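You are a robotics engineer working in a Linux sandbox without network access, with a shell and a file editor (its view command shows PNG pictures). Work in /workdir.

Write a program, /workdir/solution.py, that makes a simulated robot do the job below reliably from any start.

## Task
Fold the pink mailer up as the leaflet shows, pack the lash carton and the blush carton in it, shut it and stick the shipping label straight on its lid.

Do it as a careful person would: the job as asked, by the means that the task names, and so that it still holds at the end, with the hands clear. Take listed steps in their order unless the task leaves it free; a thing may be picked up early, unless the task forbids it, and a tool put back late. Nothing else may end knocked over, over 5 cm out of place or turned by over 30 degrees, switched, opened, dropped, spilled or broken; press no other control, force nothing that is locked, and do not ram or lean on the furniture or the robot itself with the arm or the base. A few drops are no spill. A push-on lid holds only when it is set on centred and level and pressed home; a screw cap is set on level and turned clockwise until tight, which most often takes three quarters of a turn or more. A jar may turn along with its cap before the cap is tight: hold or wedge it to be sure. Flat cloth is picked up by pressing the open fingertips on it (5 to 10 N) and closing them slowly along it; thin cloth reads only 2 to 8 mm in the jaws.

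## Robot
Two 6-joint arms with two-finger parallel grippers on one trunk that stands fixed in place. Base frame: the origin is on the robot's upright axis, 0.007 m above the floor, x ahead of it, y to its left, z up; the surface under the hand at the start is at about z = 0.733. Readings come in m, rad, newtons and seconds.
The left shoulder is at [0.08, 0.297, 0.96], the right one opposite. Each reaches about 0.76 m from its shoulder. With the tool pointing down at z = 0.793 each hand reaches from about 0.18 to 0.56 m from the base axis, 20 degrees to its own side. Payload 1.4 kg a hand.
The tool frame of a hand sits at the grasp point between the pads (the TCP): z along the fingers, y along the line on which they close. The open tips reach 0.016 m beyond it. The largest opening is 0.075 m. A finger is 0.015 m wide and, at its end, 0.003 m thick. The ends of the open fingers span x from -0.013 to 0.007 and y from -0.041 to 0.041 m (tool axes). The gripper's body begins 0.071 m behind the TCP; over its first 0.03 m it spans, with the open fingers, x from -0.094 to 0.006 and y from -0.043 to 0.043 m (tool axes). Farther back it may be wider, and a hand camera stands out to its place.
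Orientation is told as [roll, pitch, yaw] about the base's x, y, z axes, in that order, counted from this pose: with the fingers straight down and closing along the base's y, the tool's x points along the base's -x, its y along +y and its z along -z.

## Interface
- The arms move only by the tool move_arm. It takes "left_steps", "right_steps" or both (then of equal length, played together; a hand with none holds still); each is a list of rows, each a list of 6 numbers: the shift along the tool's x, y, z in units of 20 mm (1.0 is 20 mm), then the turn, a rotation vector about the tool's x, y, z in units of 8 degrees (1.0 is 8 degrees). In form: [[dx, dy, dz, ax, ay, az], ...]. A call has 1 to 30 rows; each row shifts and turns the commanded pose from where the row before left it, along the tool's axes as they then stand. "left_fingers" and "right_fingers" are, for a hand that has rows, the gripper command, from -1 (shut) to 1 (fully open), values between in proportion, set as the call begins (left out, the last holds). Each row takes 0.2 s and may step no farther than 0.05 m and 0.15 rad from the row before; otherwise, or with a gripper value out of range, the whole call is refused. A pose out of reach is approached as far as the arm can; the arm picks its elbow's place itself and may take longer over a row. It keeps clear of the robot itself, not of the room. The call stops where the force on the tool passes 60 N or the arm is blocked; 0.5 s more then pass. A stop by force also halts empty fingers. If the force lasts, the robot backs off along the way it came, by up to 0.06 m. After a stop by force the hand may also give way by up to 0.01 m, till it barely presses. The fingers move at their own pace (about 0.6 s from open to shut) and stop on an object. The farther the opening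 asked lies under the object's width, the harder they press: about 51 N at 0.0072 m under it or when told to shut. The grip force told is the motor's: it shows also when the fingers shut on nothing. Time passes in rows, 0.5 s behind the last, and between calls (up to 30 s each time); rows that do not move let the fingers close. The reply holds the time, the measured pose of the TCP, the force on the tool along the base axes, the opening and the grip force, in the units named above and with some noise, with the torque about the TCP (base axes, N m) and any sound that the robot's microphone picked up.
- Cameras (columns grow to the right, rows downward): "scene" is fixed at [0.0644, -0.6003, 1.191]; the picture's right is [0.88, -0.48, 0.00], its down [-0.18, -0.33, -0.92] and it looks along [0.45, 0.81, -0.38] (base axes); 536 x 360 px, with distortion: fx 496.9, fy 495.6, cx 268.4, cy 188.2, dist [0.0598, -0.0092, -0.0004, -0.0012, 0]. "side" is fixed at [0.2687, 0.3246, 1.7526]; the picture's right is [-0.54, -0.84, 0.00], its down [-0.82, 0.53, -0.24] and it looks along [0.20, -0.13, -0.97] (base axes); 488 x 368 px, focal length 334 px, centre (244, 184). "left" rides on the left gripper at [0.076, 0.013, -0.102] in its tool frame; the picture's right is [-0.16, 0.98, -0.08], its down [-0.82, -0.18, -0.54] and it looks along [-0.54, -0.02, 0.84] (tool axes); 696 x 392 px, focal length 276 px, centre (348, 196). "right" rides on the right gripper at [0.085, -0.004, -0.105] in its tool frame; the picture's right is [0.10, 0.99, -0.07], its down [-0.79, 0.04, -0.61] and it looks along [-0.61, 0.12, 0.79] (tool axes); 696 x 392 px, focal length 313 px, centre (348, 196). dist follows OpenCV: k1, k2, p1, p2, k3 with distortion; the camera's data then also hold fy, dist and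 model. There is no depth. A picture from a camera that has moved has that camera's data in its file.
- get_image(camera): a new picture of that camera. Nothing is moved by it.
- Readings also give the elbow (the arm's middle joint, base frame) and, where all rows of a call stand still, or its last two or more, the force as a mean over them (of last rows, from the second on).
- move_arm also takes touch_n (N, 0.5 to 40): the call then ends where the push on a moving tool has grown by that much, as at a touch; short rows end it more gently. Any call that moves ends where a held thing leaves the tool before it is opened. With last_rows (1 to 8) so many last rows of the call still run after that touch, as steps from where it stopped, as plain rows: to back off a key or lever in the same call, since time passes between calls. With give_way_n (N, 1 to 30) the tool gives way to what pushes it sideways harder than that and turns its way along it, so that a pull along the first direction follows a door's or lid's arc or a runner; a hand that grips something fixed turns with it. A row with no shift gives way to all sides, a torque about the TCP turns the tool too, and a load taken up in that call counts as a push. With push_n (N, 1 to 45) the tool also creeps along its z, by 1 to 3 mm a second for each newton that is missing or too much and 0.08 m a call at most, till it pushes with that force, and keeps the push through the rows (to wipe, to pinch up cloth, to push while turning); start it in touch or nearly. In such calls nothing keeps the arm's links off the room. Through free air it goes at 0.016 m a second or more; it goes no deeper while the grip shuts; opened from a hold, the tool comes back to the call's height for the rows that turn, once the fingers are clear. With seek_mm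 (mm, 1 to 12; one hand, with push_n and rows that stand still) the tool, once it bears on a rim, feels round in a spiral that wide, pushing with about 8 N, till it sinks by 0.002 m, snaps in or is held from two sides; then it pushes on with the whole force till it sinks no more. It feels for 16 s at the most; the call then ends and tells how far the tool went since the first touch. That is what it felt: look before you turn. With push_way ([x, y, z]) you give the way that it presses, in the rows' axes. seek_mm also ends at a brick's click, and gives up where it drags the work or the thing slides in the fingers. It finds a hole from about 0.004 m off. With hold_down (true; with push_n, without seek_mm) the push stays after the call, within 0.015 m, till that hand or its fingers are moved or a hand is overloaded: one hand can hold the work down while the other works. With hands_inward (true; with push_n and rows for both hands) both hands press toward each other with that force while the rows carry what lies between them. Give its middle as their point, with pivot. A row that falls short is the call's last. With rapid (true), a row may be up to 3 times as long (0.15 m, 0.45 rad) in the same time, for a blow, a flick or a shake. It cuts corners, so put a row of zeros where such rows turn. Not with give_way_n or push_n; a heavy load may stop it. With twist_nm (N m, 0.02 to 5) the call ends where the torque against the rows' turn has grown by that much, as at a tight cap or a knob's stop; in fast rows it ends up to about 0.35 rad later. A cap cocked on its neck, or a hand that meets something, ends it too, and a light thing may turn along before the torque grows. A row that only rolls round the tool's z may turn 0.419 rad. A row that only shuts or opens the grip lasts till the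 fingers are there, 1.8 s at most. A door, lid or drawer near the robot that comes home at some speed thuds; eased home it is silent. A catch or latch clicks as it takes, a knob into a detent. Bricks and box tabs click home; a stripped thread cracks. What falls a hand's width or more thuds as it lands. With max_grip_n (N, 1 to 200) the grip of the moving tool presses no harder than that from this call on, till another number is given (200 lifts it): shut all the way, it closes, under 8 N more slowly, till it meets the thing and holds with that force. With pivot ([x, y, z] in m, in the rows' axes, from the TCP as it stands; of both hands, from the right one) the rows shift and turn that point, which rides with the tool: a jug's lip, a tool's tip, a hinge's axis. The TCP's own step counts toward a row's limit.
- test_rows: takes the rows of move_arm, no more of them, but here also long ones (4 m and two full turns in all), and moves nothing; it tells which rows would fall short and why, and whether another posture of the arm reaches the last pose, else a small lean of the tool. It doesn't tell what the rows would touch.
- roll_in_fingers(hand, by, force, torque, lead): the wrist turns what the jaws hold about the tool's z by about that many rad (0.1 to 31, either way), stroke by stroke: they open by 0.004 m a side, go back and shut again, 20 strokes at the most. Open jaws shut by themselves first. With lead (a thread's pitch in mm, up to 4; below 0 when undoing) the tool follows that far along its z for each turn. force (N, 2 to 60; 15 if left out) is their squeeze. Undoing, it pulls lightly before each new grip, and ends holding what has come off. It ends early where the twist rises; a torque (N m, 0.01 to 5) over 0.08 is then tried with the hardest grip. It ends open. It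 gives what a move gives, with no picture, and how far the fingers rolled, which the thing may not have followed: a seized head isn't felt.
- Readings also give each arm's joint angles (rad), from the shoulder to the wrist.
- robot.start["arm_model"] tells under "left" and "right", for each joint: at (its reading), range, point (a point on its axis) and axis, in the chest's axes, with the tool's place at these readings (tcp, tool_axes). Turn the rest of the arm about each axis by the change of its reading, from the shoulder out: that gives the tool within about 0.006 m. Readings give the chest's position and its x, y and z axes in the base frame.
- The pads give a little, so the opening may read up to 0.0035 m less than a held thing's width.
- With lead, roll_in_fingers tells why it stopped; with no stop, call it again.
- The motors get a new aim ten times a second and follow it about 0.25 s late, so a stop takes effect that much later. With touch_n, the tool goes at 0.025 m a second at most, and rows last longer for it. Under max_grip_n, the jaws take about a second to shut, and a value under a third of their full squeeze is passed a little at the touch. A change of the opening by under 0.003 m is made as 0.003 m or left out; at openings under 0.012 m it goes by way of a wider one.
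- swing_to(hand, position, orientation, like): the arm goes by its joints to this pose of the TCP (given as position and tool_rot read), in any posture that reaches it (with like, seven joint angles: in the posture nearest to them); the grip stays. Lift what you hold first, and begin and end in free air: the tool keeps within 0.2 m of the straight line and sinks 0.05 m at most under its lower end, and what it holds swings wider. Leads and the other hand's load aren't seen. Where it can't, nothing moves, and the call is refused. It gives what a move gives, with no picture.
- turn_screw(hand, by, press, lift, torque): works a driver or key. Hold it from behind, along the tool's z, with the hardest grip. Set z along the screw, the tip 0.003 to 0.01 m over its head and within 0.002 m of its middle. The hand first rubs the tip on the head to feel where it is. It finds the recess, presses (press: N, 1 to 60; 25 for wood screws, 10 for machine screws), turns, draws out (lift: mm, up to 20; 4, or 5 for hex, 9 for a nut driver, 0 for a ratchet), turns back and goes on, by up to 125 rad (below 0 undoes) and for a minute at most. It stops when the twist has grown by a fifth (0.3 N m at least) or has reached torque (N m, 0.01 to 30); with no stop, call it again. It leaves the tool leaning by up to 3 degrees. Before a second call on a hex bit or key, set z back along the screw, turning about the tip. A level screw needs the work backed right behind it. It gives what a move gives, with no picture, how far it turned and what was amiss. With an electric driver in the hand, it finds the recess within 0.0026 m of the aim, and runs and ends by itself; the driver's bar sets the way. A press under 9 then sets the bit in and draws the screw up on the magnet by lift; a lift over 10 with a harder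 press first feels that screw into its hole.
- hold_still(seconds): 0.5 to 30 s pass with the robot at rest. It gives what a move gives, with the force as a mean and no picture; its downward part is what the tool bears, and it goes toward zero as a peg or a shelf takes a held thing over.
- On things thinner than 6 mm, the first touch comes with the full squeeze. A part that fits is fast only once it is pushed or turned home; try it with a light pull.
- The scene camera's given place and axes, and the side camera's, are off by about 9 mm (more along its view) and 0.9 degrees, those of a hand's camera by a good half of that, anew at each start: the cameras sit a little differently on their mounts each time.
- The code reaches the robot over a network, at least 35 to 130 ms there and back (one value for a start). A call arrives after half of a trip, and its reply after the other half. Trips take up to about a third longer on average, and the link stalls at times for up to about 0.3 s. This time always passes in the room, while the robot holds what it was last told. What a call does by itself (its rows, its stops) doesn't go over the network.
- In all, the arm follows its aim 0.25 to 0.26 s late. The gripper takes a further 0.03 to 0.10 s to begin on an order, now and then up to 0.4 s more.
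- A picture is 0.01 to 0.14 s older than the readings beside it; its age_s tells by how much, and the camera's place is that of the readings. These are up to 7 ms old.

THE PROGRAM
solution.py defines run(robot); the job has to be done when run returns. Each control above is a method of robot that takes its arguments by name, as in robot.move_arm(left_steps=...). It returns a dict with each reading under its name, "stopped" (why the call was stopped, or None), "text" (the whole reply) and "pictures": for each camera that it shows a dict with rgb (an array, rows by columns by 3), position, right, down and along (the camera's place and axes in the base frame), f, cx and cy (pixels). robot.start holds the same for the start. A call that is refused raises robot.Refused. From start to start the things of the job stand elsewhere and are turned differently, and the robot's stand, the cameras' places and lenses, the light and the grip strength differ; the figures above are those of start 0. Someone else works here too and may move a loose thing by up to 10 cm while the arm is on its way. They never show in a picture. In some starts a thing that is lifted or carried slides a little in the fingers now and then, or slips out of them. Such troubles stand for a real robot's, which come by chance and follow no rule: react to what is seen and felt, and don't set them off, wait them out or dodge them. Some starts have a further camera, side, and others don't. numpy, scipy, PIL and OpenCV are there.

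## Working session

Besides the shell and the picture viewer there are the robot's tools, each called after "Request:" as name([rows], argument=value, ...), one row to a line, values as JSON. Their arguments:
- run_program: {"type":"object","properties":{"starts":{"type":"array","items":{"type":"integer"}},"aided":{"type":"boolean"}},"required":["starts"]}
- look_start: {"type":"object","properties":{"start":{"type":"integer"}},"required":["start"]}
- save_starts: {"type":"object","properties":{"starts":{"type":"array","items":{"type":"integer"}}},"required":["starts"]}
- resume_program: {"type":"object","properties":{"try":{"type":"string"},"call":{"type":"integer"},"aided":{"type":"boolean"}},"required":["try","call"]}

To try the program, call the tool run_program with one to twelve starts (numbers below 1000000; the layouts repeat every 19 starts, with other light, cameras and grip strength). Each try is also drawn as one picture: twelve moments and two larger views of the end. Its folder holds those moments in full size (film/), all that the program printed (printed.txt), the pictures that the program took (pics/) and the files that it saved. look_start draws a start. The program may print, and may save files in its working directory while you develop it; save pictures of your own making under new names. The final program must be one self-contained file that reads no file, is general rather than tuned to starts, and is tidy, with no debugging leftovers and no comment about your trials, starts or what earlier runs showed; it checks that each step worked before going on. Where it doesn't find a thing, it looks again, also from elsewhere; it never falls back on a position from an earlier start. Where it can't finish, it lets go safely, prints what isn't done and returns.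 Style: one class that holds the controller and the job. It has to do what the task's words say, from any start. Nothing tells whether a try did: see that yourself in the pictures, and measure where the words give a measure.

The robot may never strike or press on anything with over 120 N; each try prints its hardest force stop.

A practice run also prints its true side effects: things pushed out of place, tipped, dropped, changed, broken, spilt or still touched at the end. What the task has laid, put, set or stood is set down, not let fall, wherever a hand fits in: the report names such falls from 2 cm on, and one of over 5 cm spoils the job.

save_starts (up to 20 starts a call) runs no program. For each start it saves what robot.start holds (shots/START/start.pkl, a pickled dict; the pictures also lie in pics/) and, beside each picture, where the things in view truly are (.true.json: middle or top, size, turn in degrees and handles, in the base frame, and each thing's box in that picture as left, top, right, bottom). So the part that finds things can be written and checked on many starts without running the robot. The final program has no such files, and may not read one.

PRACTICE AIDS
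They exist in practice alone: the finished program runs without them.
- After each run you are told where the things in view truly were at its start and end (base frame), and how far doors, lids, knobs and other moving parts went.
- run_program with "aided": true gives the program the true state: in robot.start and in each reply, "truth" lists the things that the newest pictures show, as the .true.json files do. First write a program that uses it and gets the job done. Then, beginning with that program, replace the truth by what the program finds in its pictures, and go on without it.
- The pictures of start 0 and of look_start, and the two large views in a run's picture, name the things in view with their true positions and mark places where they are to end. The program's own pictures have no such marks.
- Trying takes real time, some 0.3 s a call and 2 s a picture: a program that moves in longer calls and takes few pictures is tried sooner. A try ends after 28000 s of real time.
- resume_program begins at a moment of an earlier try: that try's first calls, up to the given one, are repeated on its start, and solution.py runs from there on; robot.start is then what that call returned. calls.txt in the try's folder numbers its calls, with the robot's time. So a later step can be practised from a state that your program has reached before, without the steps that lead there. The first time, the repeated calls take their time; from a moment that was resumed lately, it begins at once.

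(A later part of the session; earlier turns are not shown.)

```bash
cd /workdir && cat src/c_calib.py src/c_see.py
```

```text
    # ---------------------------------------------------------------- finding the blank, calibrating on it

    def top_view(self, view, image, height, scale=5):
        """An image laid out on a level plane: rows run along base x from 0, columns along y from -800."""
        x, y = np.mgrid[0:1000:scale, -800:800:scale]
        pixels, depth = project(view, np.stack([x, y, np.full(x.shape, height)], -1))
        return sample(image, pixels), in_view(view, pixels, depth)

    def spot_blank(self, view):
        """The pose at which the flat blank's shape best fits a view, and the contrast of that fit."""
        pink, seen = self.top_view(view, log_pink(view["rgb"]), self.table)
        seen &= self.top_view(view, view["rgb"].max(2), self.table)[0] > 90
        if not seen.any():
            return np.eye(4), 0.0
        pink = (np.clip(pink - np.percentile(pink[seen], 30), 0, 0.4) - 0.17) * seen
        x, y, yaw, contrast = match_shape(pink, OUTLINE)
        return level_pose(x, y, self.table, yaw), contrast

    def trace_blank(self, view, blank, reaches=(30, 18, 10, 6, 4, 3), leeway=30):
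        """Follows the flat blank's outline in a view.

        Gives the camera's pose in the blank's frame, with a matrix that weighs small changes of it, or None.
        """
        points, ways = along_edges(OUTLINE, 4)
        start, shift = invert(blank) @ view["eye"], np.zeros(6)
        scale = np.array([1, 1, 1, 0.004, 0.004, 0.004])
        pink, lit = log_pink(view["rgb"]), view["rgb"].max(2) > 80
        for reach in reaches:
            eye = start @ nudge(shift * scale)
            pixels, depth = project(view, points, eye)
            normals = unit(project(view, points + ways, eye)[0] - pixels)[:, ::-1] * [-1, 1]
            offset, height = strongest_step(pink, lit, pixels, normals, reach)
            found = in_view(view, pixels, depth) & (height > 0.12)
            if found.sum() < 90:
                return None
            targets, across = (pixels + offset[:, None] * normals)[found], normals[found]

            def misfit(x):
                moved = project(view, points[found], start @ nudge(x * scale))[0]
                return np.r_[((moved - targets) * across).sum(1) / max(0.5, reach / 6), x / leeway]

            fit = least_squares(misfit, shift, loss="cauchy", max_nfev=15)
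            shift = fit.x
            if reach == 6:
                bench = np.median(sample(view["rgb"], (targets + 5 * across)[None])[0], 0)
                pink = cv2.GaussianBlur(np.float32(view["rgb"] @ ([1, -2, 1] / bench)), (0, 0), 0.7)
        if (np.abs(fit.fun) < 1.5).sum() < max(90, 0.65 * found.sum()):
            return None
        spread = np.linalg.inv(fit.jac.T @ fit.jac) * 9 + np.eye(6) * 0.5
        return start @ nudge(shift * scale), np.linalg.cholesky(np.linalg.inv(spread)).T / scale

    def finger_ends(self, hand, views):
        """The open fingers' ends: their places in the tool's frame and their pixels in the hand's camera."""
        light = np.max([view["rgb"].mean(2) for view in views], 0).astype(np.float32)
        self.unhidden[hand] = ndimage.binary_erosion(light > 95, iterations=3, border_value=1)
        ends, pixels = [], []
        for side in (-1, 1):
            end = np.array([6.3, side * (self.opening(hand) / 2 + 1.4), 15.5])
            guess, root = project(views[0], [end, end - [6, 0, 20]], self.mount[hand])[0]
            ahead = unit(guess - root)
            u, v = np.mgrid[-45:30:0.25, -35:35:0.25]
            patch = guess + u[..., None] * ahead + v[..., None] * ahead[::-1] * [-1, 1]
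            values = sample(light, patch)
            labels, count = ndimage.label(values < (np.percentile(values, 1) + np.median(values)) / 2)
            if count:
                finger = labels == 1 + np.argmax(np.bincount(labels.ravel())[1:])
                far = u[finger].max()
                ends.append(end)
                pixels.append(guess + far * ahead + v[finger & (u > far - 2)].mean() * ahead[::-1] * [-1, 1])
        return np.array(ends), np.array(pixels)

    def solve_arms(self, sights, fingers):
        """Fits both arms' errors, the hand cameras' mounts and the blank's pose to the traced views."""
        prior = np.r_[np.array([0.6, 0.8, 0.8, 2, 1, 3, 0.2, 0.5, 0.5]) * DEG, 2, 2, 2, 4, 4, 4, [0.5 * DEG] * 3]
        usual = np.r_[np.zeros(6), np.array([0.1, 0.7, 0.7]) * DEG, np.zeros(9)]
        start = self.box

        def unpack(x):
            arms = {hand: usual + prior * part for hand, part in zip(SIDE, x[4:].reshape(2, -1))}
            return start @ level_pose(*x[:3], x[3] / 200), arms

        def misfit(x):
            blank, arms = unpack(x)
            out = [x[4:]]
            for hand, values in arms.items():
                mount = self.mount[hand] @ nudge(values[12:])
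                for view, (eye, weights) in sights[hand]:
                    gap = invert(blank @ eye) @ true_tool(hand, view["joints"], values[:12]) @ mount
                    out.append(weights @ np.r_[gap[:3, 3], to_rotvec(gap[:3, :3])])
                ends, pixels = fingers[hand]
                out.append((project(view, ends, mount)[0] - pixels).ravel() / 0.5)
            return np.concatenate(out)

        fit = least_squares(misfit, np.zeros(40), max_nfev=6)
        fit = least_squares(misfit, fit.x, loss="soft_l1", f_scale=2, max_nfev=8)
        self.box, arms = unpack(fit.x)
        self.table = self.box[2, 3]
        for hand, values in arms.items():
            self.errors[hand], self.mount[hand] = values[:12], self.mount[hand] @ nudge(values[12:])
            joints = arm_joints(hand, self.aim[hand])[0] - self.trim[hand]
            self.goal[hand] = (true_tool(hand, joints, self.errors[hand]) @ pose(TIP), SLACK)

    def hover(self, hand, x, y, height, roll=0, pitch=0, yaw=0, middle=0.0):
        """A path point over the table, given for the left hand and mirrored about y = middle for the right."""
        side = SIDE[hand]
        return spot(BASE, (x, middle + side * y, self.table + height), hand_rot(side * roll, pitch, side * yaw))

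    def calibrate(self):
        """Looks at the flat blank from several poses of each hand and calibrates arms and cameras on it."""
        blank, contrast = self.spot_blank(self.look("scene"))
        middle = np.clip(blank[1, 3], -100, 130) if contrast > 0.1 else 0.0
        views, sights = {hand: [] for hand in SIDE}, {hand: [] for hand in SIDE}
        for sideways in (middle, middle - 80 * np.sign(middle + 0.1)):
            for place in SURVEY:
                self.move(fingers={hand: 75 for hand in SIDE}, speed=220,
                          **{hand: [self.hover(hand, *place, middle=sideways)] for hand in SIDE})
                for hand in SIDE:
                    view = self.look(hand)
                    views[hand].append(view)
                    blank, contrast = self.spot_blank(view)
                    traced = self.trace_blank(view, blank) if contrast > 0.07 else None
                    if traced:
                        sights[hand].append((view, traced))
            guesses = np.array([view["eye"] @ invert(eye) for hand in SIDE for view, (eye, _) in sights[hand]])
            if len(guesses):
                ends = guesses[:, :3] @ [0, 250, 0, 1]
                typical = guesses[np.linalg.norm(ends[:, None] - ends, axis=2).sum(1).argmin()]
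                self.box = level_pose(*typical[:3, 3], yaw_of(typical))
                for hand in SIDE:
                    sights[hand] = [(view, traced) for view, traced in sights[hand] if np.linalg.norm(
                        (self.box @ traced[0] - view["eye"])[:3, 3]) < 60]
            if min(map(len, sights.values())) >= 5:
                break
        else:
            raise RuntimeError("the flat mailer was not found")
        self.solve_arms(sights, {hand: self.finger_ends(hand, views[hand]) for hand in SIDE})
        self.middle = np.clip(self.box[1, 3], -100, 100)
        return views

    # ---------------------------------------------------------------- the table and the loose things

    def learn_colours(self, views):
        """Notes how the table and the flat blank look to the camera that took these views."""
        points, ways = along_edges(OUTLINE, 8)
        found = {12: [], -12: []}
        for view in views:
            for out in found:
                pixels, depth = project(view, carry(self.box, points + out * np.cross(ways, (0, 0, 1))))
                colours = sample(log_colour(view["rgb"]), pixels[None])[0]
                found[out] += list(colours[in_view(view, pixels, depth) & (colours.max(1) > 4.6)])
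        self.colours[views[0]["name"]] = [np.median(c - np.mean(c, 1)[:, None], 0) + np.median(c) for c in found.values()]

    def hues(self, view):
        """How much redder, bluer and brighter than the table each pixel is, in logs."""
        red, green, blue = np.moveaxis(log_colour(view["rgb"]) - self.colours[view["name"]][0], 2, 0)
        return red - green, blue - green, green

    def align_camera(self, view):
        """Corrects a fixed camera's pose on the flat blank; a camera that doesn't see it well is left unused."""
        blank, contrast = self.spot_blank(view)
        if np.linalg.norm(carry(blank, (0, 250, 0)) - carry(self.box, (0, 250, 0))) > 80:
            blank = self.box
        traced = self.trace_blank(view, blank, (10, 6, 4, 3), 5)
        if traced:
            view["eye"] = self.fixed_eye[view["name"]] = self.box @ traced[0]
            self.learn_colours([view])

    def mosaic(self, views, images, height, darkest=70):
        """The mean of images, one for each view, laid out at a height over the table; and how many views saw each place."""
        total, count = 0, 0
        for view, image in zip(views, images):
            layers, seen = self.top_view(view, np.dstack([image, view["rgb"].max(2)]).astype(np.float32), self.table + height)
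            seen &= layers[..., -1] > darkest
            total, count = total + layers[..., :-1] * seen[..., None], count + seen
        return np.float32(total / np.maximum(count, 1)[..., None]), count

    def find_table(self, views):
        """Finds the table's near left corner; the frame there has x along the left edge and y to the left."""
        colour, count = self.mosaic(views, (np.dstack(self.hues(view)) * [3, 3, 1] for view in views), 0)
        colour[(count == 0) | (colour[..., 0] > 0.3)] = np.nan

        def steps(yaw, places, axis):
            """The typical change of colour across each line of a turned grid."""
            x, y = np.tensordot(turn(2, yaw)[:2, :2], places, 1)
            values = np.moveaxis(sample(colour, np.dstack([y + 800, x]) / 5), axis, 0)
            return np.linalg.norm(np.median(np.nan_to_num(values[3:] - values[:-3]), 1), axis=1)

        near = {yaw: steps(yaw, np.mgrid[80:420:5, -450:450:10], 0) for yaw in np.arange(-35, 36) * DEG}
        yaw = max(near, key=lambda key: near[key].max())
        ahead = 90 + 5 * near[yaw].argmax()
        left = steps(yaw, np.mgrid[ahead + 20:ahead + 400:10, 250:900:5], 1)
        self.corner = level_pose(0, 0, self.table, yaw) @ pose((ahead, 255 + 5 * left.argmax() if left.max() > 0.12 else 800, 0))

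    def table_margin(self, points):
        """How far the outermost of the points lies inside the table's near and left edges."""
        return (carry(invert(self.corner), points)[..., :2] * [1, -1]).min()

    def carton_pixels(self, view, name):
        """The pixels of a carton's own colour, and those of the yellow stripe that both cartons have."""
        red, blue, _ = self.hues(view)
        own = (blue > 0.45) & (red > 0.12) & (blue - red > 0.17) if name == "lash" else (red > 0.25) & (blue < -0.2)
        return own & (view["rgb"].max(2) > 45), (blue < -0.3) & (red > -0.05)

    def spot_carton(self, views, name):
        """Roughly where a carton lies on the table, or None."""
        votes, count = self.mosaic(views, (self.carton_pixels(view, name)[0] for view in views), 12)
        votes = cv2.blur(votes[..., 0] * np.minimum(count, 4) ** 0.25, (9, 9))[:165, 100:]
        row, col = np.unravel_index(votes.argmax(), votes.shape)
        return pose((5 * row, 5 * col - 300, self.table)) if votes.max() > 0.3 else None

    def measure_carton(self, view, name, about):
        """A carton's frame (x along it, on its underside) and size, if a hand's view shows it whole near a frame."""
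        own, stripe = self.carton_pixels(view, name)
        whole = cv2.morphologyEx(np.uint8(own | stripe), cv2.MORPH_CLOSE, np.ones((7, 7), np.uint8))
        whole = cv2.morphologyEx(whole, cv2.MORPH_OPEN, np.ones((3, 3), np.uint8))
        labels, count = ndimage.label(whole)
        sizes = np.bincount(labels[own], minlength=count + 1)[1:]
        for index in np.argsort(-sizes)[:(sizes > 150).sum()]:
            hull = cv2.convexHull(np.argwhere(labels == index + 1)[:, ::-1].astype(np.float32))[:, 0]
            area, footprint = cv2.intersectConvexConvex(
                *(np.float32(on_plane(view, hull, about[2, 3] + z)) for z in (0, CARTON_HEIGHT)))
            if area > 1000 and in_view(view, hull, np.inf, 1).all():
                (x, y), size, angle = cv2.minAreaRect(footprint)
                frame = level_pose(x, y, about[2, 3], (angle + 90 * (size[1] > size[0])) * DEG)
                size = np.sort(size)[::-1]
                if np.abs(size / CARTONS[name] - 1).max() < 0.2 and np.linalg.norm((frame - about)[:2, 3]) < 160:
                    return frame, size
        return None

    def trace_label(self, views, frame, reaches=(12, 6, 3), hidden=-12):
        """Fits the label's frame, within its plane, to its edges beyond y = hidden; None if they aren't there."""
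        points, ways = along_edges(LABEL, 3)
        for view in views:
            view.update(image=np.minimum(3 * self.hues(view)[2], 1.5), usable=self.unhidden[view["name"]])

        def moved(x):
            return frame @ level_pose(10 * x[0], 10 * x[1], 0, 0.2 * x[2])

        def choose(view, x):
            here, ahead = (project(view, carry(moved(x), p))[0] for p in (points, points + ways))
            return unit(ahead - here)[:, ::-1] * [-1, 1], points[:, 1] > hidden

        x, fitted, shown = follow_edges(views, lambda x: carry(moved(x), points * (1 + x[3] / 100)), choose, 4, reaches)
        return moved(x) if fitted.sum() > max(30, 0.7 * shown.sum()) else None

    def spot_label(self, view):
        """The frame of the label on its dark feeder, with y toward the feeder's back, if a hand's view shows it."""
        light = (self.hues(view)[2].clip(-1, 0.1) + 0.2) * self.unhidden[view["name"]]
        light, seen = self.top_view(view, np.float32(light), self.table + FEEDER_HEIGHT)
        x, y, yaw, contrast = match_shape((light * seen)[:150, :160], LABEL * 0.9, [(-35, 5), (35, 5), (35, 65), (-35, 65)])
        frame = level_pose(x, y, self.table + FEEDER_HEIGHT, yaw)
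        steep = unit(view["eye"][:3, 3] - frame[:3, 3])[2] > 0.5
        return self.trace_label([view], frame) if contrast > 0.5 and steep and frame[0, 1] > 0.2 else None

    def pointing(self, hand, target, distance):
        """A path point at which the fingers point at a place, which puts it in clear sight of the hand's camera."""
        heading = np.arctan2(target[1] - 300 * SIDE[hand], target[0] - 60) / DEG
        options = [(spot(BASE, target - distance * slant(lean, heading), aimed(slant(lean, heading), -slant(90, heading))), lean)
                   for lean in range(-10, 61, 7)]
        return max(options, key=lambda option: self.ease(hand, option[0]) - abs(option[1] - 11) / 3)[0]

    def look_from(self, **points):
        """Takes hands, with open jaws, to path points; gives their cameras' views from there."""
        self.move(fingers=dict.fromkeys(points, 75), speed=220, **{hand: [point] for hand, point in points.items()})
        return [self.look(hand) for hand in points]

    def sight_carton(self, name, views):
        """Notes where the views show a carton; tells whether they do."""
        rough = self.spot_carton(views, name)
        if rough is not None:
            nearest = sorted(views, key=lambda view: np.linalg.norm((view["eye"] - rough)[:2, 3]))
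            found = (self.measure_carton(view, name, rough) for view in nearest)
            self.cartons[name] = next(filter(None, found), (rough, CARTONS[name]))
        return rough is not None

    def look_round(self, views):
        """Adds to the hands' views until the table, both cartons and the label are found; aligns the fixed cameras."""
        for hand in SIDE:
            self.learn_colours(views[hand])
        for index, place in enumerate(ROUNDS):
            for view in self.look_from(**{hand: self.hover(hand, *place, self.middle) for hand in SIDE}):
                views[view["name"]].append(view)
            for camera in set(self.fixed_eye) - set(self.colours):
                self.align_camera(self.look(camera))
            label = self.spot_label(views["right"][-1])
            self.label = self.label if label is None else label
            if index and all([self.sight_carton(name, views["left"]) for name in CARTONS]) and self.label is not None:
                return self.find_table(views["left"] + views["right"])
        raise RuntimeError("the label or a carton was not found")

    def find_carton(self, name):
        """Looks at a carton from close above, searching for it if it isn't where it was last seen."""
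        for place in (None, None, *ROUNDS):
            if place and not self.sight_carton(name, self.look_from(left=self.hover("left", *place, self.middle))):
                continue
            for distance in (95, 150, 95):
                before = self.cartons[name][0]
                views = self.look_from(left=self.pointing("left", before[:3, 3], distance))
                found = self.measure_carton(views[0], name, before)
                if found:
                    self.cartons[name] = found
                    if np.linalg.norm((found[0] - before)[:2, 3]) < 40:
                        return found
                elif not self.sight_carton(name, views) and distance > 100:
                    break
        raise RuntimeError(f"the {name} carton was not found")

    def find_label(self):
        """Looks at the label from close above, searching for it if it isn't where it was last seen."""
        for place in (None, None, *ROUNDS):
            if place:
                label = self.spot_label(*self.look_from(right=self.hover("right", *place, self.middle)))
                if label is None:
                    continue
                self.label = label
            label = self.spot_label(*self.look_from(right=self.pointing("right", self.label[:3, 3], 80)))
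            if label is not None:
                before, self.label = self.label, label
                if np.linalg.norm((label - before)[:2, 3]) < 30:
                    return
        raise RuntimeError("the label was not found on its feeder")
```

```bash
cd /workdir && cat dev/devlib.py dev/chain.py b.sh m.sh s.sh f.sh sw.py last.sh build.sh
```

```text
# ======================= development only =======================
import pickle, time, os, sys, traceback
np.set_printoptions(precision=1,suppress=True,linewidth=220)
_f=None; _p=print
def dprint(*a,**k):
    global _f
    if not os.path.basename(os.getcwd())[:3].isdigit(): return _p(*a,**k)
    if _f is None: _f=open('out.txt','w')
    _p(*a,**k,file=_f,flush=True)
class Rec:
    def __init__(s,robot):
        s.rep=None; s.opt={}; s.r=robot; s.start=robot.start; s.Refused=robot.Refused; s.log=[('start',{},robot.start,None)]; s.job=None; s.n=0; s.T={}; s.upd(robot.start)
    def upd(s,r):
        s.fresh={t['name']:t for t in r.get('truth') or []}; s.T.update(s.fresh)
    def __getattr__(s,name):
        def f(**k):
            r=getattr(s.r,name)(**k); s.n+=1; s.upd(r); q=dict(r); q['n']=s.n
            if q.get('pictures') and not s.rep: q['pictures']={c:{**p,'rgb':cv2.imencode('.png',p['rgb'])[1]} for c,p in q['pictures'].items()}
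            s.log.append((name,k,q,pickle.dumps({a:getattr(s.job,a,None) for a in('aim','goal','box','angles')}) if s.job else None))
            e=[l for l in r['text'].split('\n') if l and not l.startswith(('left_','right_','chest','time','taken')) and 'joints allow' not in l]
            if e and name!='test_rows': dprint('   !',s.n,r.get('time'),e)
            return r
        return f
    def save(s): pickle.dump(s.log,open('log.pkl','wb'))
TRUE_NAME={k:'pink mailer '+{'front':'front wall','back':'back wall','tuck':'tuck flap'}.get(k,k).replace('outer','outer wall').replace('inner','inner wall').replace('top','wall top').replace('wing','lid wing') for k in PANELS if k!='floor'}
def true_angles(T): return {k:T[n]['now'] for k,n in TRUE_NAME.items() if n in T}
BENT={}
def bent(j,h,g):
    a=np.linalg.norm(to_rotvec(g[:3,:3]))/DEG
    if a>2: BENT[h[0]]=max(BENT.get(h[0],0),round(a))
def snap(j,*a,**k):
    if j.robot.rep: j.robot.rep.snap(*a,**k)
def short(n): return ''.join(w[0] for w in n.split()[2:])
def true_box(T):
    m=T['pink mailer']; y=m['yaw']*DEG
    for n in('outer wall',):
        a,b=T.get('pink mailer right '+n),T.get('pink mailer left '+n)
        if a and b and 'pivot' in a: d=np.array(a['pivot'])-b['pivot']; y=np.arctan2(d[1],d[0])
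    return level_pose(*(np.array(m['centre'])*1e3-[0,0,1.35]),y)
def status(j,tag='',*hands):
    R=j.robot; s=f'[{R.n} {j.reading["time"]}] {tag}'
    for h in hands: s+=f' {h[0]}{(j.box[:3,:3].T@(j.tip(h)-j.goal[h][0])[:3,3]).round()+0} F{(j.box[:3,:3].T@j.force(h)).round()} w{j.opening(h):.1f}'
    if 'pink mailer' in R.fresh and j.box is not None:
        d=invert(j.box)@getattr(j,'gauge',BASE)@true_box(R.fresh); s+=f' box{d[:3,3].round()} {yaw_of(d)/DEG:.0f}'+(f' tilt{R.fresh["pink mailer"]["tilt"]}' if R.fresh["pink mailer"]["tilt"] else '')
    s+=' '+' '.join(f"{short(n)}={t['now']:.0f}" for n,t in sorted(R.fresh.items()) if 'now' in t and abs(t['now'])>2.5)
    if BENT: s+=f' BENT{BENT}'; BENT.clear()
    if R.rep: s+=' | '+' '.join(f'{k}:{f:.0f}'.replace(' ','_') for k,f in R.rep.touch.items() if f>.3); R.rep.touch={}
    dprint(s.replace('.  ',' ').replace('. ',' ').replace('.]',']').replace('  ',' '))
def keep(j,tag):
    d={k:v for k,v in j.__dict__.items() if k not in('robot',)}; d['reading']={k:v for k,v in d['reading'].items() if k!='pictures'}
    if j.robot.rep: return j.robot.opt.get('nokeep') or pickle.dump((j.robot.rep.state(),d),open(f'/workdir/st/{tag}.pkl','wb'))
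    pickle.dump((j.robot.n,tag,d),open(f'state_{j.robot.n}_{tag}.pkl','wb')); dprint('== state',j.robot.n,tag)
def make_job(robot):
    """fresh job, or the kept state that matches a resumed moment"""
    import glob
    R=Rec(robot)
    if robot.start.get('time',1)==0: j=MailerJob(R); R.job=j; return j,None
    st=robot.start; late=st['text'].startswith('taken')
    if late: st=robot.hold_still(seconds=.5)
    for f in sorted(glob.glob('/workdir/runs/*/state_*.pkl'),reverse=True):
        n,tag,d=pickle.load(open(f,'rb')); r=d['reading']
        if f.split('/')[-2].split('_')[1]==os.getcwd().split('_')[-1] and abs(r['time']-st['time'])<.25+3*late and all(np.abs(np.array(r[k])-st[k]).max()<.003 for k in('left_position','right_position')):
            j=MailerJob.__new__(MailerJob); j.__dict__.update(d); upgrade(j); j.robot=R; j.reading=st; R.job=j; R.n=n; dprint('resumed',f); return j,tag
    raise Exception('no state '+str({k:v for k,v in st.items() if k in ('time','left_position','right_position')}))
def rpy(r,p,y): return Rotation.from_euler('xyz',[r,p,y],degrees=True).as_matrix()@DOWN
def run(robot):
    j,tag=make_job(robot)
    try: experiment(j,tag)
    except Exception: dprint(' <'.join(f'{f.name}:{f.lineno}' for f in traceback.extract_tb(sys.exc_info()[2])[:0:-1]),repr(sys.exc_info()[1])[:150])
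    finally: j.robot.save()
def replay(run):
    """job (from the run's or its parent's kept state) and its views"""
    import glob
    L=pickle.load(open(run+'/log.pkl','rb')); fs=sorted(glob.glob(run+'/state_*.pkl'),key=lambda f:int(f.split('state_')[1].split('_')[0]))
    first=open(run+'/out.txt').readline()
    if first.startswith('resumed'): fs=[first.split()[1]]
    j=MailerJob.__new__(MailerJob); j.__dict__.update(pickle.load(open(fs[0],'rb'))[2]); V=[]; T={}
    for name,k,r,st in L:
        if 'left_position' in r: j.reading=r
        if st: j.__dict__.update(pickle.loads(st))
        fresh={t['name']:t for t in r.get('truth') or []}; T={**T,**fresh}
        if name=='get_image':
            c=k['camera']; v=dict(r['pictures'][c],name=c,n=r['n'],T=T,fresh=fresh,reading=j.reading,box=j.box,angles=getattr(j,'angles',None)); v['rgb']=cv2.imdecode(v['rgb'],1)
            if c in SIDE: v.update(joints=j.read_joints(c),eye=j.tool(c)@j.mount[c])
            else: v['eye']=j.fixed_eye[c]
            V.append(v)
    return j,V,L
def dirn(lean,az): return np.array([np.sin(lean*DEG)*np.cos(az*DEG),np.sin(lean*DEG)*np.sin(az*DEG),-np.cos(lean*DEG)])
def upgrade(j):
    if not hasattr(j,'load'): j.load={h:SLACK for h in SIDE}; j.goal={h:(g[0],SLACK) for h,g in j.goal.items()}
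def contacts(j):
    import mujoco
    r=j.robot.rep; f=np.zeros(6); o=[]
    for i in range(r.d.ncon):
        mujoco.mj_contactForce(r.m,r.d,i,f); a,b=sorted(r.gn[x] for x in r.d.contact.geom[i])
        if f[0]>.2 and (a[1]!='.' or 1): o.append(f'{a}/{b}{carry(invert(j.box),r.d.contact.pos[i]*1e3).round()}{j.box[:3,:3].T@r.d.contact.frame[i].reshape(3,3).T@f[:3]}')
    dprint('      ',*o)
OPT={}
def O(k,v): return OPT.get(k,v)
def moments(j):
    r=j.robot.rep; d=r.d; m=r.m
    dprint({k:(round(d.qfrc_passive[m.jnt_dofadr[r.j[i]]],2),round(d.qpos[r.q[i]]/DEG),round(r.peak[i]/DEG)) for i,k in enumerate(r.names) if k in('back','lid','front','left wing')})
    for i,h in enumerate(SIDE): dprint(h,j.read_joints(h)/DEG,np.round(d.actuator_force[8*i:8*i+6]*10),j.trim[h]/DEG)
LOWB=[]
def experiment(j,tag):
    if j.robot.rep: fake(j)
    if tag is None:
        v=j.calibrate(); j.gauge=j.box@invert(true_box(j.robot.T)); j.look_round(v); keep(j,'cal'); tag='cal'
    if j.robot.opt.get('tray'): make_tray(j); tag='lridge'
    todo=list(steps(j)); names=[t for t,_ in todo]
    for t,f in todo[names.index(tag)+1 if tag in names else 0:][:int(j.robot.opt.get('k',K))]:
        f(); t in ('front',) or relocate(j); keep(j,t); A=j.angles
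        if not dict(back=A['back']>70,rlift=A['right outer']>28,llift=A['left outer']>28,rside=A['right inner']>80,lside=A['left inner']>80,shut=A['lid']>80).get(t,1): return dprint('FAILED',t)
        if j.robot.opt.get('low') and LOWB:
            B=np.array(LOWB); LOWB.clear(); dprint('LOW',t,*[(B[(B[:,:2]@d+B[:,3]).argmax()]).round() for d in unit([(1,-1),(1,0),(1,1),(.3,1)])])
#!/bin/bash
# b.sh K : dev build that runs K steps
cd /workdir; K=$1 ./build.sh dev/e10.py dev/chain.py
#!/bin/bash
cd /workdir; ./build.sh dev/e10.py dev/chain.py && python3 rep.py "$@" | sed 's/[LR].tip>floor:[12].//; s/box. *-*0 -*0 -*0. -*0//' | cut -c1-400
#!/bin/bash
# summary of the last real run
./last.sh | grep -E "^##|seen|!|Error|==|\{'flat|carton |$1" | tr -s ' ' | cut -c1-${W:-170} | sed -z 's/\n== state/ ==/g'
#!/bin/bash
# compact log filter
grep -v "\] seen" | sed -E 's/ F\[[^]]*\]//g; s/[LR]\.(tip|pad)>[a-z_]*:[0-9]+ ?//g; s/R.slider>right_top:[0-9]+//; s/ [rl](be|fe|iw|ow|wt)=(8[6-9]|9[0-4])//g; s/ l(be|fe)=(1.|2[0-5])\b//g' | tr -s ' ' | cut -c1-${W:-190}
"""sw.py state 'regex' common... -- variant1 -- variant2 ; a variant is k=v words, values may be lists a,b"""
import sys,io,re,itertools,contextlib,multiprocessing as mp,rep
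def one(a):
    tag,pat,o,lab=a; b=io.StringIO()
    with contextlib.redirect_stdout(b): rep.trial(None if tag=='-' else tag,nokeep=1,**o)
    out=[]
    for l in b.getvalue().split('\n'):
        if re.search(pat,l) or 'Error' in l:
            l=re.sub(r'^\[.*?\] ','',l); l=re.sub(DROP,'',l); out.append(re.sub(' +',' ',l).replace('[ ','[').strip())
    return lab+' :: '+' ; '.join(out)
import os
DROP=os.environ.get('DROP',r' F\[.*?\]|\|.*| [lr](be|fe|iw|ow|wt|lw)=-?\d+')
if __name__=='__main__':
    tag,pat,*w=sys.argv[1:]; ks=[x.split('=') for x in w]; jobs=[]
    for c in itertools.product(*[v.split(',') for k,v in ks]):
        jobs.append((tag,pat,{k:float(x) for (k,v),x in zip(ks,c)},' '.join(x for (k,v),x in zip(ks,c) if ',' in v)))
    with mp.Pool(2) as p:
        for r in p.imap(one,jobs): print(r[:int(os.environ.get('W',220))])
#!/bin/bash
cd /workdir; n=$(ls runs | tail -1 | cut -d_ -f1); for d in runs/${n}_*; do echo "## $d"; cat $d/out.txt; done; date
#!/bin/bash
# build.sh exp.py : dev build ; build.sh : final
cd /workdir
if [ -n "$1" ]; then cat src/[a-y]_*.py dev/devlib.py $@ > solution.py; echo "K=${K:-99}" >> solution.py; cat src/[a-y]_*.py dev/devlib.py > lib.py; else cat src/*.py > solution.py; fi
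python3 -m py_compile solution.py
```

```bash
cd /workdir && cat rep.py | cut -c1-260; ls st
```

```text
"""my own rough physics model of arms + blank.  python3 rep.py [state-to-load] [key=value ...]"""
import sys,pickle,numpy as np,mujoco,cv2,importlib.util,traceback,json,glob,time,os
from scipy.spatial import ConvexHull
sp=importlib.util.spec_from_file_location('S',os.environ.get('SOL','/workdir/solution.py')); S=importlib.util.module_from_spec(sp); sp.loader.exec_module(S)
D=S.DEG; v=lambda a:' '.join('%.6g'%x for x in np.ravel(a))
def prism(c,z0,z1): c=np.array(c,float); return np.r_[np.c_[c,np.full(len(c),z0)],np.c_[c,np.full(len(c),z1)]]
def box(x0,x1,y0,y1,z0,z1): return prism([(x0,y0),(x1,y0),(x1,y1),(x0,y1)],z0,z1)
def rod(a,b,r,r2=None):
    a,b=np.array(a,float),np.array(b,float); R=S.aimed(b-a,(.3,.5,.8)); t=np.arange(8)*np.pi/4; c=np.c_[np.cos(t),np.sin(t)]@R[:,:2].T
    return np.r_[a+r*c,b+(r2 or r)*c]
SEC=[(16,-6,2),(-1,-14,5),(-21,-34,10.5),(-38,-58,18),(-56,-60,26)]
def finger(s): return [np.array([(x,s*y,z) for z,xb,t in SEC[i:i+2] for x in(xb,6.5) for y in(1,t)]) for i in range(4)]+[box(-95,-58,s*.5,s*12,-56,-42),np.array([(x,s*y,z) for z,xb,t in((15.5,-5.5,1.6),(-21,-20,7)) for x in(xb,6) for y in(0,t)])]
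ARM={6:[('slider',box(-94,6,-43,43,-80,-57)),('wrist',rod((-44,0,-80),(-44,0,-195),31)),('cam',box(76,108,-16,16,-131,-99)),('stalk',rod((-14,0,-108),(78,0,-113),6))],
     3:[('j5',rod((25,0,-74),(95,0,-74),33)),('j4',rod((0,-35,0),(0,35,0),31))],2:[('fore',rod((0,0,40),(225,0,60),42,33))],1:[('upper',rod((0,0,0),(0,0,264),35))]}
def parts(name):
    c=S.PANELS[name][3]
    if name=='floor':
        P=[box(-89,89,-56.5,56.5,0,2.7)]
        for s in(-1,1): P+=[box(s*94,s*98.2,-56.5,56.5,0,2.7)]
        return P
    P=[prism(c,0,2.7)]
    if 'inner' in name: s=np.sign(c[0][0]); P+=[box(s*229,s*232.6,y*19,y*39,0,2.7) for y in(-1,1)]
    return P
def layout(n):
    T={}
    for f in glob.glob(f'/workdir/shots/{n}/pics/*.true.json'):
        d=json.load(open(f))
        for t in (d if isinstance(d,list) else d['things']): T[t['name']]=t
    l=T['shipping label']; y=(l['yaw']+90)*D
    T['label feeder']=dict(centre=np.array(l['centre'])+[.04*np.cos(y),.04*np.sin(y),-.0375],size=[.12,.118,.075],yaw=l['yaw'])
    return T
def draw(polys,eye,at,size=(520,400),f=700):
    """polys: (vertices, colour, simplices)"""
    R=S.aimed(np.array(at,float)-eye,np.cross(np.array(at,float)-eye,(1e-3,0,1))); W,H=size; im=np.full((H,W,3),225,np.uint8); Z=np.zeros((H,W),np.float32); I=np.zeros((H,W),np.int16)
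    for k,(V,col) in enumerate(polys):
        L=(V-eye)@R; hull=ConvexHull(L)
        if L[:,2].min()<20: continue
        P=L[:,:2]/L[:,2:]*f+[W/2,H/2]
        for tri,e in zip(hull.simplices,hull.equations):
            if e[3]<=1e-6: continue
            p=P[tri]; x0,y0=np.maximum(p.min(0).astype(int)-1,0); x1,y1=np.minimum(p.max(0).astype(int)+2,[W,H])
            if x1<=x0 or y1<=y0: continue
            m=np.zeros((y1-y0,x1-x0),np.uint8); cv2.fillConvexPoly(m,np.int32((p-[x0,y0])*16),1,shift=4)
            yy,xx=np.ogrid[y0:y1,x0:x1]; z=np.minimum(-(e[0]*(xx-W/2)/f+e[1]*(yy-H/2)/f+e[2])/e[3],1/L[tri,2].min()); m=(m>0)&(z>Z[y0:y1,x0:x1])
            Z[y0:y1,x0:x1][m]=z[m]; I[y0:y1,x0:x1][m]=k+1; im[y0:y1,x0:x1][m]=np.array(col)*(.65+.35*(e[:3]@[-.4,-.6,-.69]))
    e=(I!=np.roll(I,1,0))|(I!=np.roll(I,1,1)); im[e]=im[e]*.55
    return im
def colour(n): return (200,130,90) if n.startswith('L.') else (90,170,110) if n.startswith('R.') else (120,120,120) if 'feeder' in n else (40,140,250) if 'carton' in n else (120,200,250) if 'ear' in n or 'wing' in n else (190,160,250)
VIEWS=dict(f=(0,-650,420),l=(-700,-60,260),r=(700,-60,260),b=(60,750,300),t=(0,-30,850),bl=(-450,450,450),fl=(-420,-480,400),F=(0,-750,60),L=(-750,0,60),R=(750,0,60),B=(0,750,60))
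def views(polys,B,which,zoom=1,at=(0,20,60)): return np.hstack([draw(polys,S.carry(B,VIEWS[w]),S.carry(B,at),(440,360),750*zoom) for w in which.split()])
class Rep:
    class Refused(Exception): pass
    def __init__(s,n=9,mu=.9,muf=.5,jf=1.2,mut=.32,muc=.45,crease=.65,seed=0,err=0.,x=None,y=None,yaw=None,**k):
        s.soft=k.get("soft",.1); T=s.T=layout(int(n)); m=T['pink mailer']; s.z=z=m['foot_top_z'][0]; meshes=[]; s.verts=[]; s.rng=np.random.default_rng(int(seed))
        if x is not None: m['centre']=[x/1e3,y/1e3,0]; m['yaw']=yaw
        if k.get('clear'):
            for i,nm in enumerate(('lash carton','blush carton','label feeder')[:4-int(k['clear'])]): T[nm]['centre']=[*[(.38,.54),(.5,.54),(1.2,0)][i],T[nm]['centre'][2]]; i<2 and T[nm].update(yaw=0)
        def g(name,V,cls,extra=''):
            meshes.append(f'<mesh name="m{len(meshes)}" vertex="{v(np.array(V)/1e3)}"/>'); s.verts.append((f'{name}#{len(meshes)}',np.array(V,float)))
            if name[1]=='.': extra='contype="2" conaffinity="5"' if name[0]=='L' else 'contype="4" conaffinity="3"'
            return f'<geom name="{name}#{len(meshes)}" type="mesh" mesh="m{len(meshes)-1}" class="{cls}" {extra}/>'
        def panel(name,origin):
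            par,way,cr,c=S.PANELS[name]; h=np.array([way[0]*cr,way[1]*cr,1.35]) if par else np.zeros(3)
            head=f'<body name="{name}" pos="{v((h-origin)/1e3)}"><joint name="{name}" axis="{way[1]} {-way[0]} 0" range="-0.9 {2.95 if 'wing' in name or name=='tuck' else 2.65 if name in ('front','back') or 'ear' in name else 2.443}" damping="0.004" armature="
            return head+''.join(g(name,P-h,'card') for P in parts(name))+''.join(panel(k,h) for k in S.PANELS if S.PANELS[k][0]==name)+'</body>'
        W=panel('floor',0); act=''; eq=''
        for h,sg in S.SIDE.items():
            H=h[0].upper()+'.'; p=np.array([60,300*sg,960.])
            for i in range(6):
                W+=f'<body pos="{v(p/1e3)}" gravcomp="1"><inertial pos="{v(S.LINKS[i]/2e3)}" mass="{[.2,1.4,1,.45,.4,.7][i]}" diaginertia=".001 .001 .001"/><joint name="{h}{i}" axis="{v(np.eye(3)[S.AXES[i]])}" armature="{[.03,.002][i>2]}" damping="{[5.5,5.5,5,
                act+=f'<position joint="{h}{i}" kp="{S.STIFFNESS[i]/1e3/(1+S.GIVE[i])}"/>'
            W+=f'<body name="{h}" pos="{v(p/1e3)}" xyaxes="-1 0 0 0 1 0">'+''.join(g(H+a,V,'arm') for a,V in ARM[6])
            for q in(-1,1):
                W+=f'<body name="{h}f{q}" gravcomp="1"><inertial pos="0 0 -.03" mass=".07" diaginertia="3e-5 3e-5 3e-5"/><joint name="{h}f{q}" type="slide" axis="0 {q} 0" range="0 .0375" damping="300" armature="1" solreflimit="0.004 1"/>'+''.join(g(H+['tip','f
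                act+=f'<position joint="{h}f{q}" kp="14000" forcerange="-51 51"/>'
            eq+=f'<equality><joint joint1="{h}f1" joint2="{h}f-1" solref="0.004 1"/></equality><contact><exclude body1="{h}f1" body2="{h}f-1"/></contact>'
            W+='</body>'*7; eq+='<equality>'+''.join(f'<weld name="{h}>{k}" body1="{h}" body2="{k}" active="false" solref="0.004 1" solimp="0.995 0.999 0.001" torquescale="0.05"/>' for k in S.PANELS)+'</equality>'
        for nm in('lash carton','blush carton','label feeder'):
            t=T[nm]; a=np.array(t['size'])*500
            W+=f'<body name="{nm}" pos="{v(t["centre"])}" euler="0 0 {t["yaw"]*D}">'+('<freejoint/>' if 'carton' in nm else '')+g(nm,box(-a[0],a[0],-a[1],a[1],-a[2],a[2]),'card','density="400"')+'</body>'
        X=f'''<mujoco><compiler angle="radian"/><option timestep="0.002" integrator="implicitfast" cone="elliptic" impratio="10" iterations="60" tolerance="1e-9"><flag multiccd="enable"/></option><default><geom solref="0.004 1" solimp="0.98 0.998 0.0005"/>
        <default class="card"><geom density="170" friction="{muc}"/></default><default class="arm"><geom mass="0" friction="{muf}" priority="2"/></default><default class="pad"><geom mass="0" friction="{mu} 0.03 0.01" condim="4" priority="3"/></default></defaul
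        <asset>{"".join(meshes)}</asset><worldbody><geom name="table#" type="plane" size="2 2 1" pos="0 0 {z}" friction="{mut}" priority="1"/>{W}</worldbody><actuator>{act}</actuator>{eq}</mujoco>'''
        s.m=m=mujoco.MjModel.from_xml_string(X); s.d=d=mujoco.MjData(m); s.names=[k for k in S.PANELS if k!='floor']
        s.j=np.array([m.joint(k).id for k in s.names]); s.q=m.jnt_qposadr[s.j]; s.peak=np.full(len(s.j),13*D); s.relax=np.zeros(len(s.j)); s.rest=np.zeros(len(s.j))
        s.My=crease*np.array([{'front':190,'back':190,'lid':174,'tuck':170,'ear':58,'outer':114,'top':107,'inner':107,'wing':80}[k.split()[-1]] for k in s.names])*.00172
        s.aim={h:S.pose((300,200*sg,z*1e3+200),S.DOWN) for h,sg in S.SIDE.items()}; s.grip={h:75. for h in S.SIDE}; s.cmd={}
        s.qa={h:m.joint(h+'0').qposadr[0] for h in S.SIDE}; s.touch={}; s.film=[]
        for i,h in enumerate(S.SIDE):
            s.cmd[h]=S.arm_joints(h,s.aim[h])[0]; d.qpos[s.qa[h]:][:8]=d.ctrl[8*i:8*i+8]=np.r_[s.cmd[h],.0375,.0375]
        s.gn=[m.geom(i).name.split('#')[0] for i in range(m.ngeom)]; s.play(.2); s.start=s.reply(); s.start['time']=0
        s.start['pictures']=pickle.load(open(f'/workdir/shots/{int(n)}/start.pkl','rb'))['pictures']
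    KEYS=('peak','relax','rest','aim','grip','cmd','neg'); neg=0
    def state(s): return pickle.dumps((s.d.qpos,s.d.ctrl,s.d.time,s.m.actuator_forcerange,s.m.eq_data,s.d.eq_active,[getattr(s,k) for k in s.KEYS]))
    def load(s,b):
        s.d.qpos[:],s.d.ctrl[:],s.d.time,s.m.actuator_forcerange[:],s.m.eq_data[:],s.d.eq_active[:],r=pickle.loads(b); s.__dict__.update(zip(s.KEYS,r)); s.play(.02)
    def play(s,t,to=None):
        m,d=s.m,s.d; n=int(round(t/.02)); a=dict(s.cmd); f=np.zeros(6)
        for k in range(n):
            for i,h in enumerate(S.SIDE):
                if to and h in to: s.cmd[h]=a[h]+(to[h]-a[h])*(k+1)/n
                d.ctrl[8*i:8*i+6]+=(s.cmd[h]-d.ctrl[8*i:8*i+6])*.2; d.ctrl[8*i+6:8*i+8]+=np.clip((s.grip[h] if s.grip[h]>.01 else -5)/2e3-d.ctrl[8*i+6],-.00125,.00125)
            q=d.qpos[s.q]; s.peak=np.maximum(s.peak,q); s.relax+=(q>s.peak-.1)*(q>1)*(1-s.relax)*.02/4
            if q[1]>139.5*D and s.relax[1]>.8 and s.peak[1]<160*D: s.peak[1]=165*D; s.neg=s.neg+np.array([-.7*('back ear' in k) for k in s.names])
            s.neg=np.maximum(np.minimum(s.neg,(q+13*D)*.6),np.minimum(0,(q-16*D)*.6)); pk=np.maximum(s.peak,13*D-s.neg/.6); s.rest=(s.peak-13*D)*(.47+.09*s.relax)+s.neg; m.dof_frictionloss[m.jnt_dofadr[s.j]]=.13*s.My; m.dof_solimp[m.jnt_dofadr[s.j],:2]=.999; m
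            for h in S.SIDE:
                a1,a2=s.names.index(h+' top'),s.names.index(h+' inner'); H=h[0].upper()
                if q[a1]+q[a2]>165*D and min(q[:2])>78*D and 5+max([0]+[v for k_,v in s.touch.items() if k_.startswith((H+'.fin',H+'.tip',H+'.sli')) and k_.endswith((h+' inner',h+' top'))])>13: s.relax[a1]=s.relax[a2]=9
            if all(s.relax[s.names.index(h+' top')]>2 for h in S.SIDE): s.relax[:2]=9
            lk=s.relax>2; m.qpos_spring[s.q[lk]]=90*D; m.jnt_stiffness[s.j[lk]]=3; s.relax[lk]=9; m.jnt_stiffness[s.j[:2][lk[:2]]]=10
            mujoco.mj_step(m,d,10)
            if k%5==4 or k==0:
                pads={}
                for i in range(d.ncon):
                    a1,b1=sorted(s.gn[x] for x in d.contact.geom[i])
                    if a1[1]=='.':
                        mujoco.mj_contactForce(m,d,i,f); key=a1+'>'+b1; h='left' if a1[0]=='L' else 'right'
                        if a1[2:]=='pad' and b1 in S.PANELS and f[0]>1: pads.setdefault((h,b1),set()).add(max(d.contact.geom[i]))
                        if not(b1 in S.PANELS and d.eq_active[m.equality(f'{h}>{b1}').id]): s.touch[key]=max(s.touch.get(key,0),f[0])
                for h in S.SIDE:
                    for p in S.PANELS:
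                        e=m.equality(f'{h}>{p}').id
                        if s.grip[h]>.01: d.eq_active[e]=0
                        elif len(pads.get((h,p),()))==2 and not d.eq_active[e] and d.actuator_force[8*(h=='right')+6]<-24 and d.qpos[s.qa[h]+6]<.0016:
                            G=S.invert(s.frame(h))@s.frame(p); m.eq_data[e,:10]=np.r_[0,0,0,G[:3,3]/1e3,np.roll(S.Rotation.from_matrix(G[:3,:3]).as_quat(),1)]; d.eq_active[e]=1
    def frame(s,name): b=s.d.body(name); return S.pose(b.xpos*1e3,b.xmat.reshape(3,3))
    def reply(s,text=''):
        d=s.d; r=dict(stopped=None,text=text,time=round(d.time,1),pictures={})
        for i,h in enumerate(S.SIDE):
            q=d.qpos[s.qa[h]:][:8].copy(); q[:6]+=(d.ctrl[8*i:8*i+6]-q[:6])*S.GIVE/(1+S.GIVE); F=S.arm_frames(h,q[:6]); r[h+'_position']=F[6][:3,3]/1e3; r[h+'_tool_rot']=S.Rotation.from_matrix(F[6][:3,:3]@S.DOWN).as_euler('xyz')
            J=np.c_[S.joint_torques(F,F[6][:3,3],np.eye(3))/1e3,[f[:3,a] for f,a in zip(F,S.AXES)]]; w=-np.linalg.lstsq(J,d.actuator_force[8*i:8*i+6],rcond=1e-2)[0]
            r[h+'_wrist_force']=w[:3]; r[h+'_torque']=w[3:]; r[h+'_gripper_width']=max(0,q[6]+q[7]); r[h+'_finger_force']=-d.actuator_force[8*i+6]
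        def thing(n,F,p=(0,0,0)): return dict(name=n,centre=S.carry(F,p)/1e3,yaw=S.yaw_of(F)/D,tilt=round(np.arccos(min(1,F[2,2]))/D),size=s.T[n]['size'])
        r['truth']=[thing('pink mailer',s.frame('floor'),(0,0,1.35))]+[thing(n,s.frame(n)) for n in('lash carton','blush carton','label feeder')]+[s.T['shipping label']]+[dict(name=S.TRUE_NAME[k],now=a/D) for k,a in zip(s.names,d.qpos[s.q])]
        return r
    def move_arm(s,max_grip_n=None,**k):
        hs=[h for h in S.SIDE if h+'_steps' in k]
        for h in hs:
            if h+'_fingers' in k: s.grip[h]=(k[h+'_fingers']+1)*37.5
            if max_grip_n: i=8*(h=='right')+6; s.m.actuator_forcerange[i:i+2,0]=-min(25,max_grip_n); s.m.dof_damping[s.m.jnt_dofadr[s.m.actuator_trnid[i:i+2,0]]]=min(300,20*max_grip_n)
        for rows in zip(*[k[h+'_steps'] for h in hs]):
            for h,row in zip(hs,rows): s.aim[h]=s.aim[h]@S.nudge(np.array(row)*([20]*3+[8*D]*3))
            to={h:S.arm_joints(h,s.aim[h])[0] for h in hs}
            for h in hs:
                if S.body_gap(S.arm_frames(h,to[h]))<0: s.touch[h+' GUARD']=99
            for h in hs:
                t=s.T['shipping label']; g=S.block_gap(S.arm_balls(S.arm_frames(h,s.d.qpos[s.qa[h]:][:6])),S.level_pose(*np.array(t['centre'])*1e3,t['yaw']*D)@S.pose((0,28,-37)),(61,71,38))
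                if h=='right': B=S.arm_balls(S.arm_frames(h,s.d.qpos[s.qa[h]:][:6])); F=s.frame('floor'); B[:,:3]=S.carry(S.invert(S.level_pose(*F[:2,3],s.z*1e3,S.yaw_of(F))),B[:,:3]); S.LOWB+=list(B[B[:,2]-B[:,3]<90])
                if g<15: s.touch['FEED']=max(s.touch.get('FEED',0),15-g)
            g=S.ball_gap(*[S.arm_balls(S.arm_frames(h,to.get(h,s.cmd[h]))) for h in S.SIDE])
            if g<12: s.touch['GHOST']=max(s.touch.get('GHOST',0),12-g)
            s.play(.2,to)
        s.play(.5); return s.reply(s.sound())
    def sound(s):
        a=dict(zip(s.names,s.d.qpos[s.q]/D)); now={h for h in S.SIDE if a[h+' top']>79 and a[h+' top']+a[h+' inner']>176}; new=now-getattr(s,'home',now); s.home=now
        return 'heard: click, click' if new else ''
    def hold_still(s,seconds): s.play(seconds); return s.reply()
    def get_image(s,camera): return dict(text="",truth=s.reply()["truth"],pictures={camera:s.start['pictures'][camera]})
    def snap(s,which='bl',zoom=1,at=(0,20,60),tag=''):
        P=[(S.carry(s.frame(int(s.m.geom(n).bodyid[0])),V),colour(n)) for n,V in s.verts if 'upper' not in n]; F=s.frame('floor')
        for w in which.split():
            im=views(P,S.level_pose(*F[:3,3],S.yaw_of(F)),w,zoom,at); cv2.putText(im,f'{s.d.time:.0f}s {w} {tag}',(4,16),0,.5,(0,0,0)); s.film.append(im)
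def sheet(F,name,cols=3):
    F=F+[F[0]*0]*(-len(F)%cols if len(F)>cols else 0); cv2.imwrite(name,np.vstack([np.hstack(F[i:i+cols]) for i in range(0,len(F),cols)]))
def trial(tag=None,**o):
    rep=Rep(**o); R=S.Rec(rep); j=S.MailerJob(R); R.job=j; R.rep=rep; R.opt=S.OPT=o
    if tag: b,d=pickle.load(open(f'/workdir/st/{tag}.pkl','rb')); rep.load(b); j.__dict__.update(d); R.upd(rep.reply())
    else: j.box=S.true_box(R.T); j.table=j.box[2,3]; j.gauge=np.eye(4); tag='cal'
    if o.get('err'):
        for h in S.SIDE: j.errors[h][9:12]=rep.rng.normal(0,o['err'],3)
    try: S.experiment(j,tag)
    except Exception: print(' <'.join(f'{f.name}:{f.lineno}' for f in traceback.extract_tb(sys.exc_info()[2])[:0:-1]),repr(sys.exc_info()[1]))
    return rep,j
if __name__=='__main__':
    o={a.split('=')[0]:float(a.split('=')[1]) for a in sys.argv[1:] if '=' in a}; t=time.time()
    rep,j=trial(*[a for a in sys.argv[1:] if '=' not in a],**o); print('took %.0f s'%(time.time()-t))
    if rep.film: sheet(rep.film,'/workdir/v/rep.png')
ajar.pkl
back.pkl
back0.pkl
blush.pkl
carry.pkl
clamp.pkl
crease.pkl
front.pkl
front0.pkl
hold.pkl
label.pkl
lash.pkl
lean.pkl
lears.pkl
lhold.pkl
llift.pkl
lridge.pkl
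lseat.pkl
lside.pkl
lstart.pkl
lwing.pkl
pinched.pkl
placed.pkl
poseR.pkl
rails.pkl
rears.pkl
rhold.pkl
ridges.pkl
rlid.pkl
rlift.pkl
room.pkl
rridge.pkl
rseat.pkl
rside.pkl
rstart.pkl
rwing.pkl
shut.pkl
sol.py
swap.pkl
sweep.pk
tray.pkl
tuck.pkl
wing1.pkl
wing2.pkl
```

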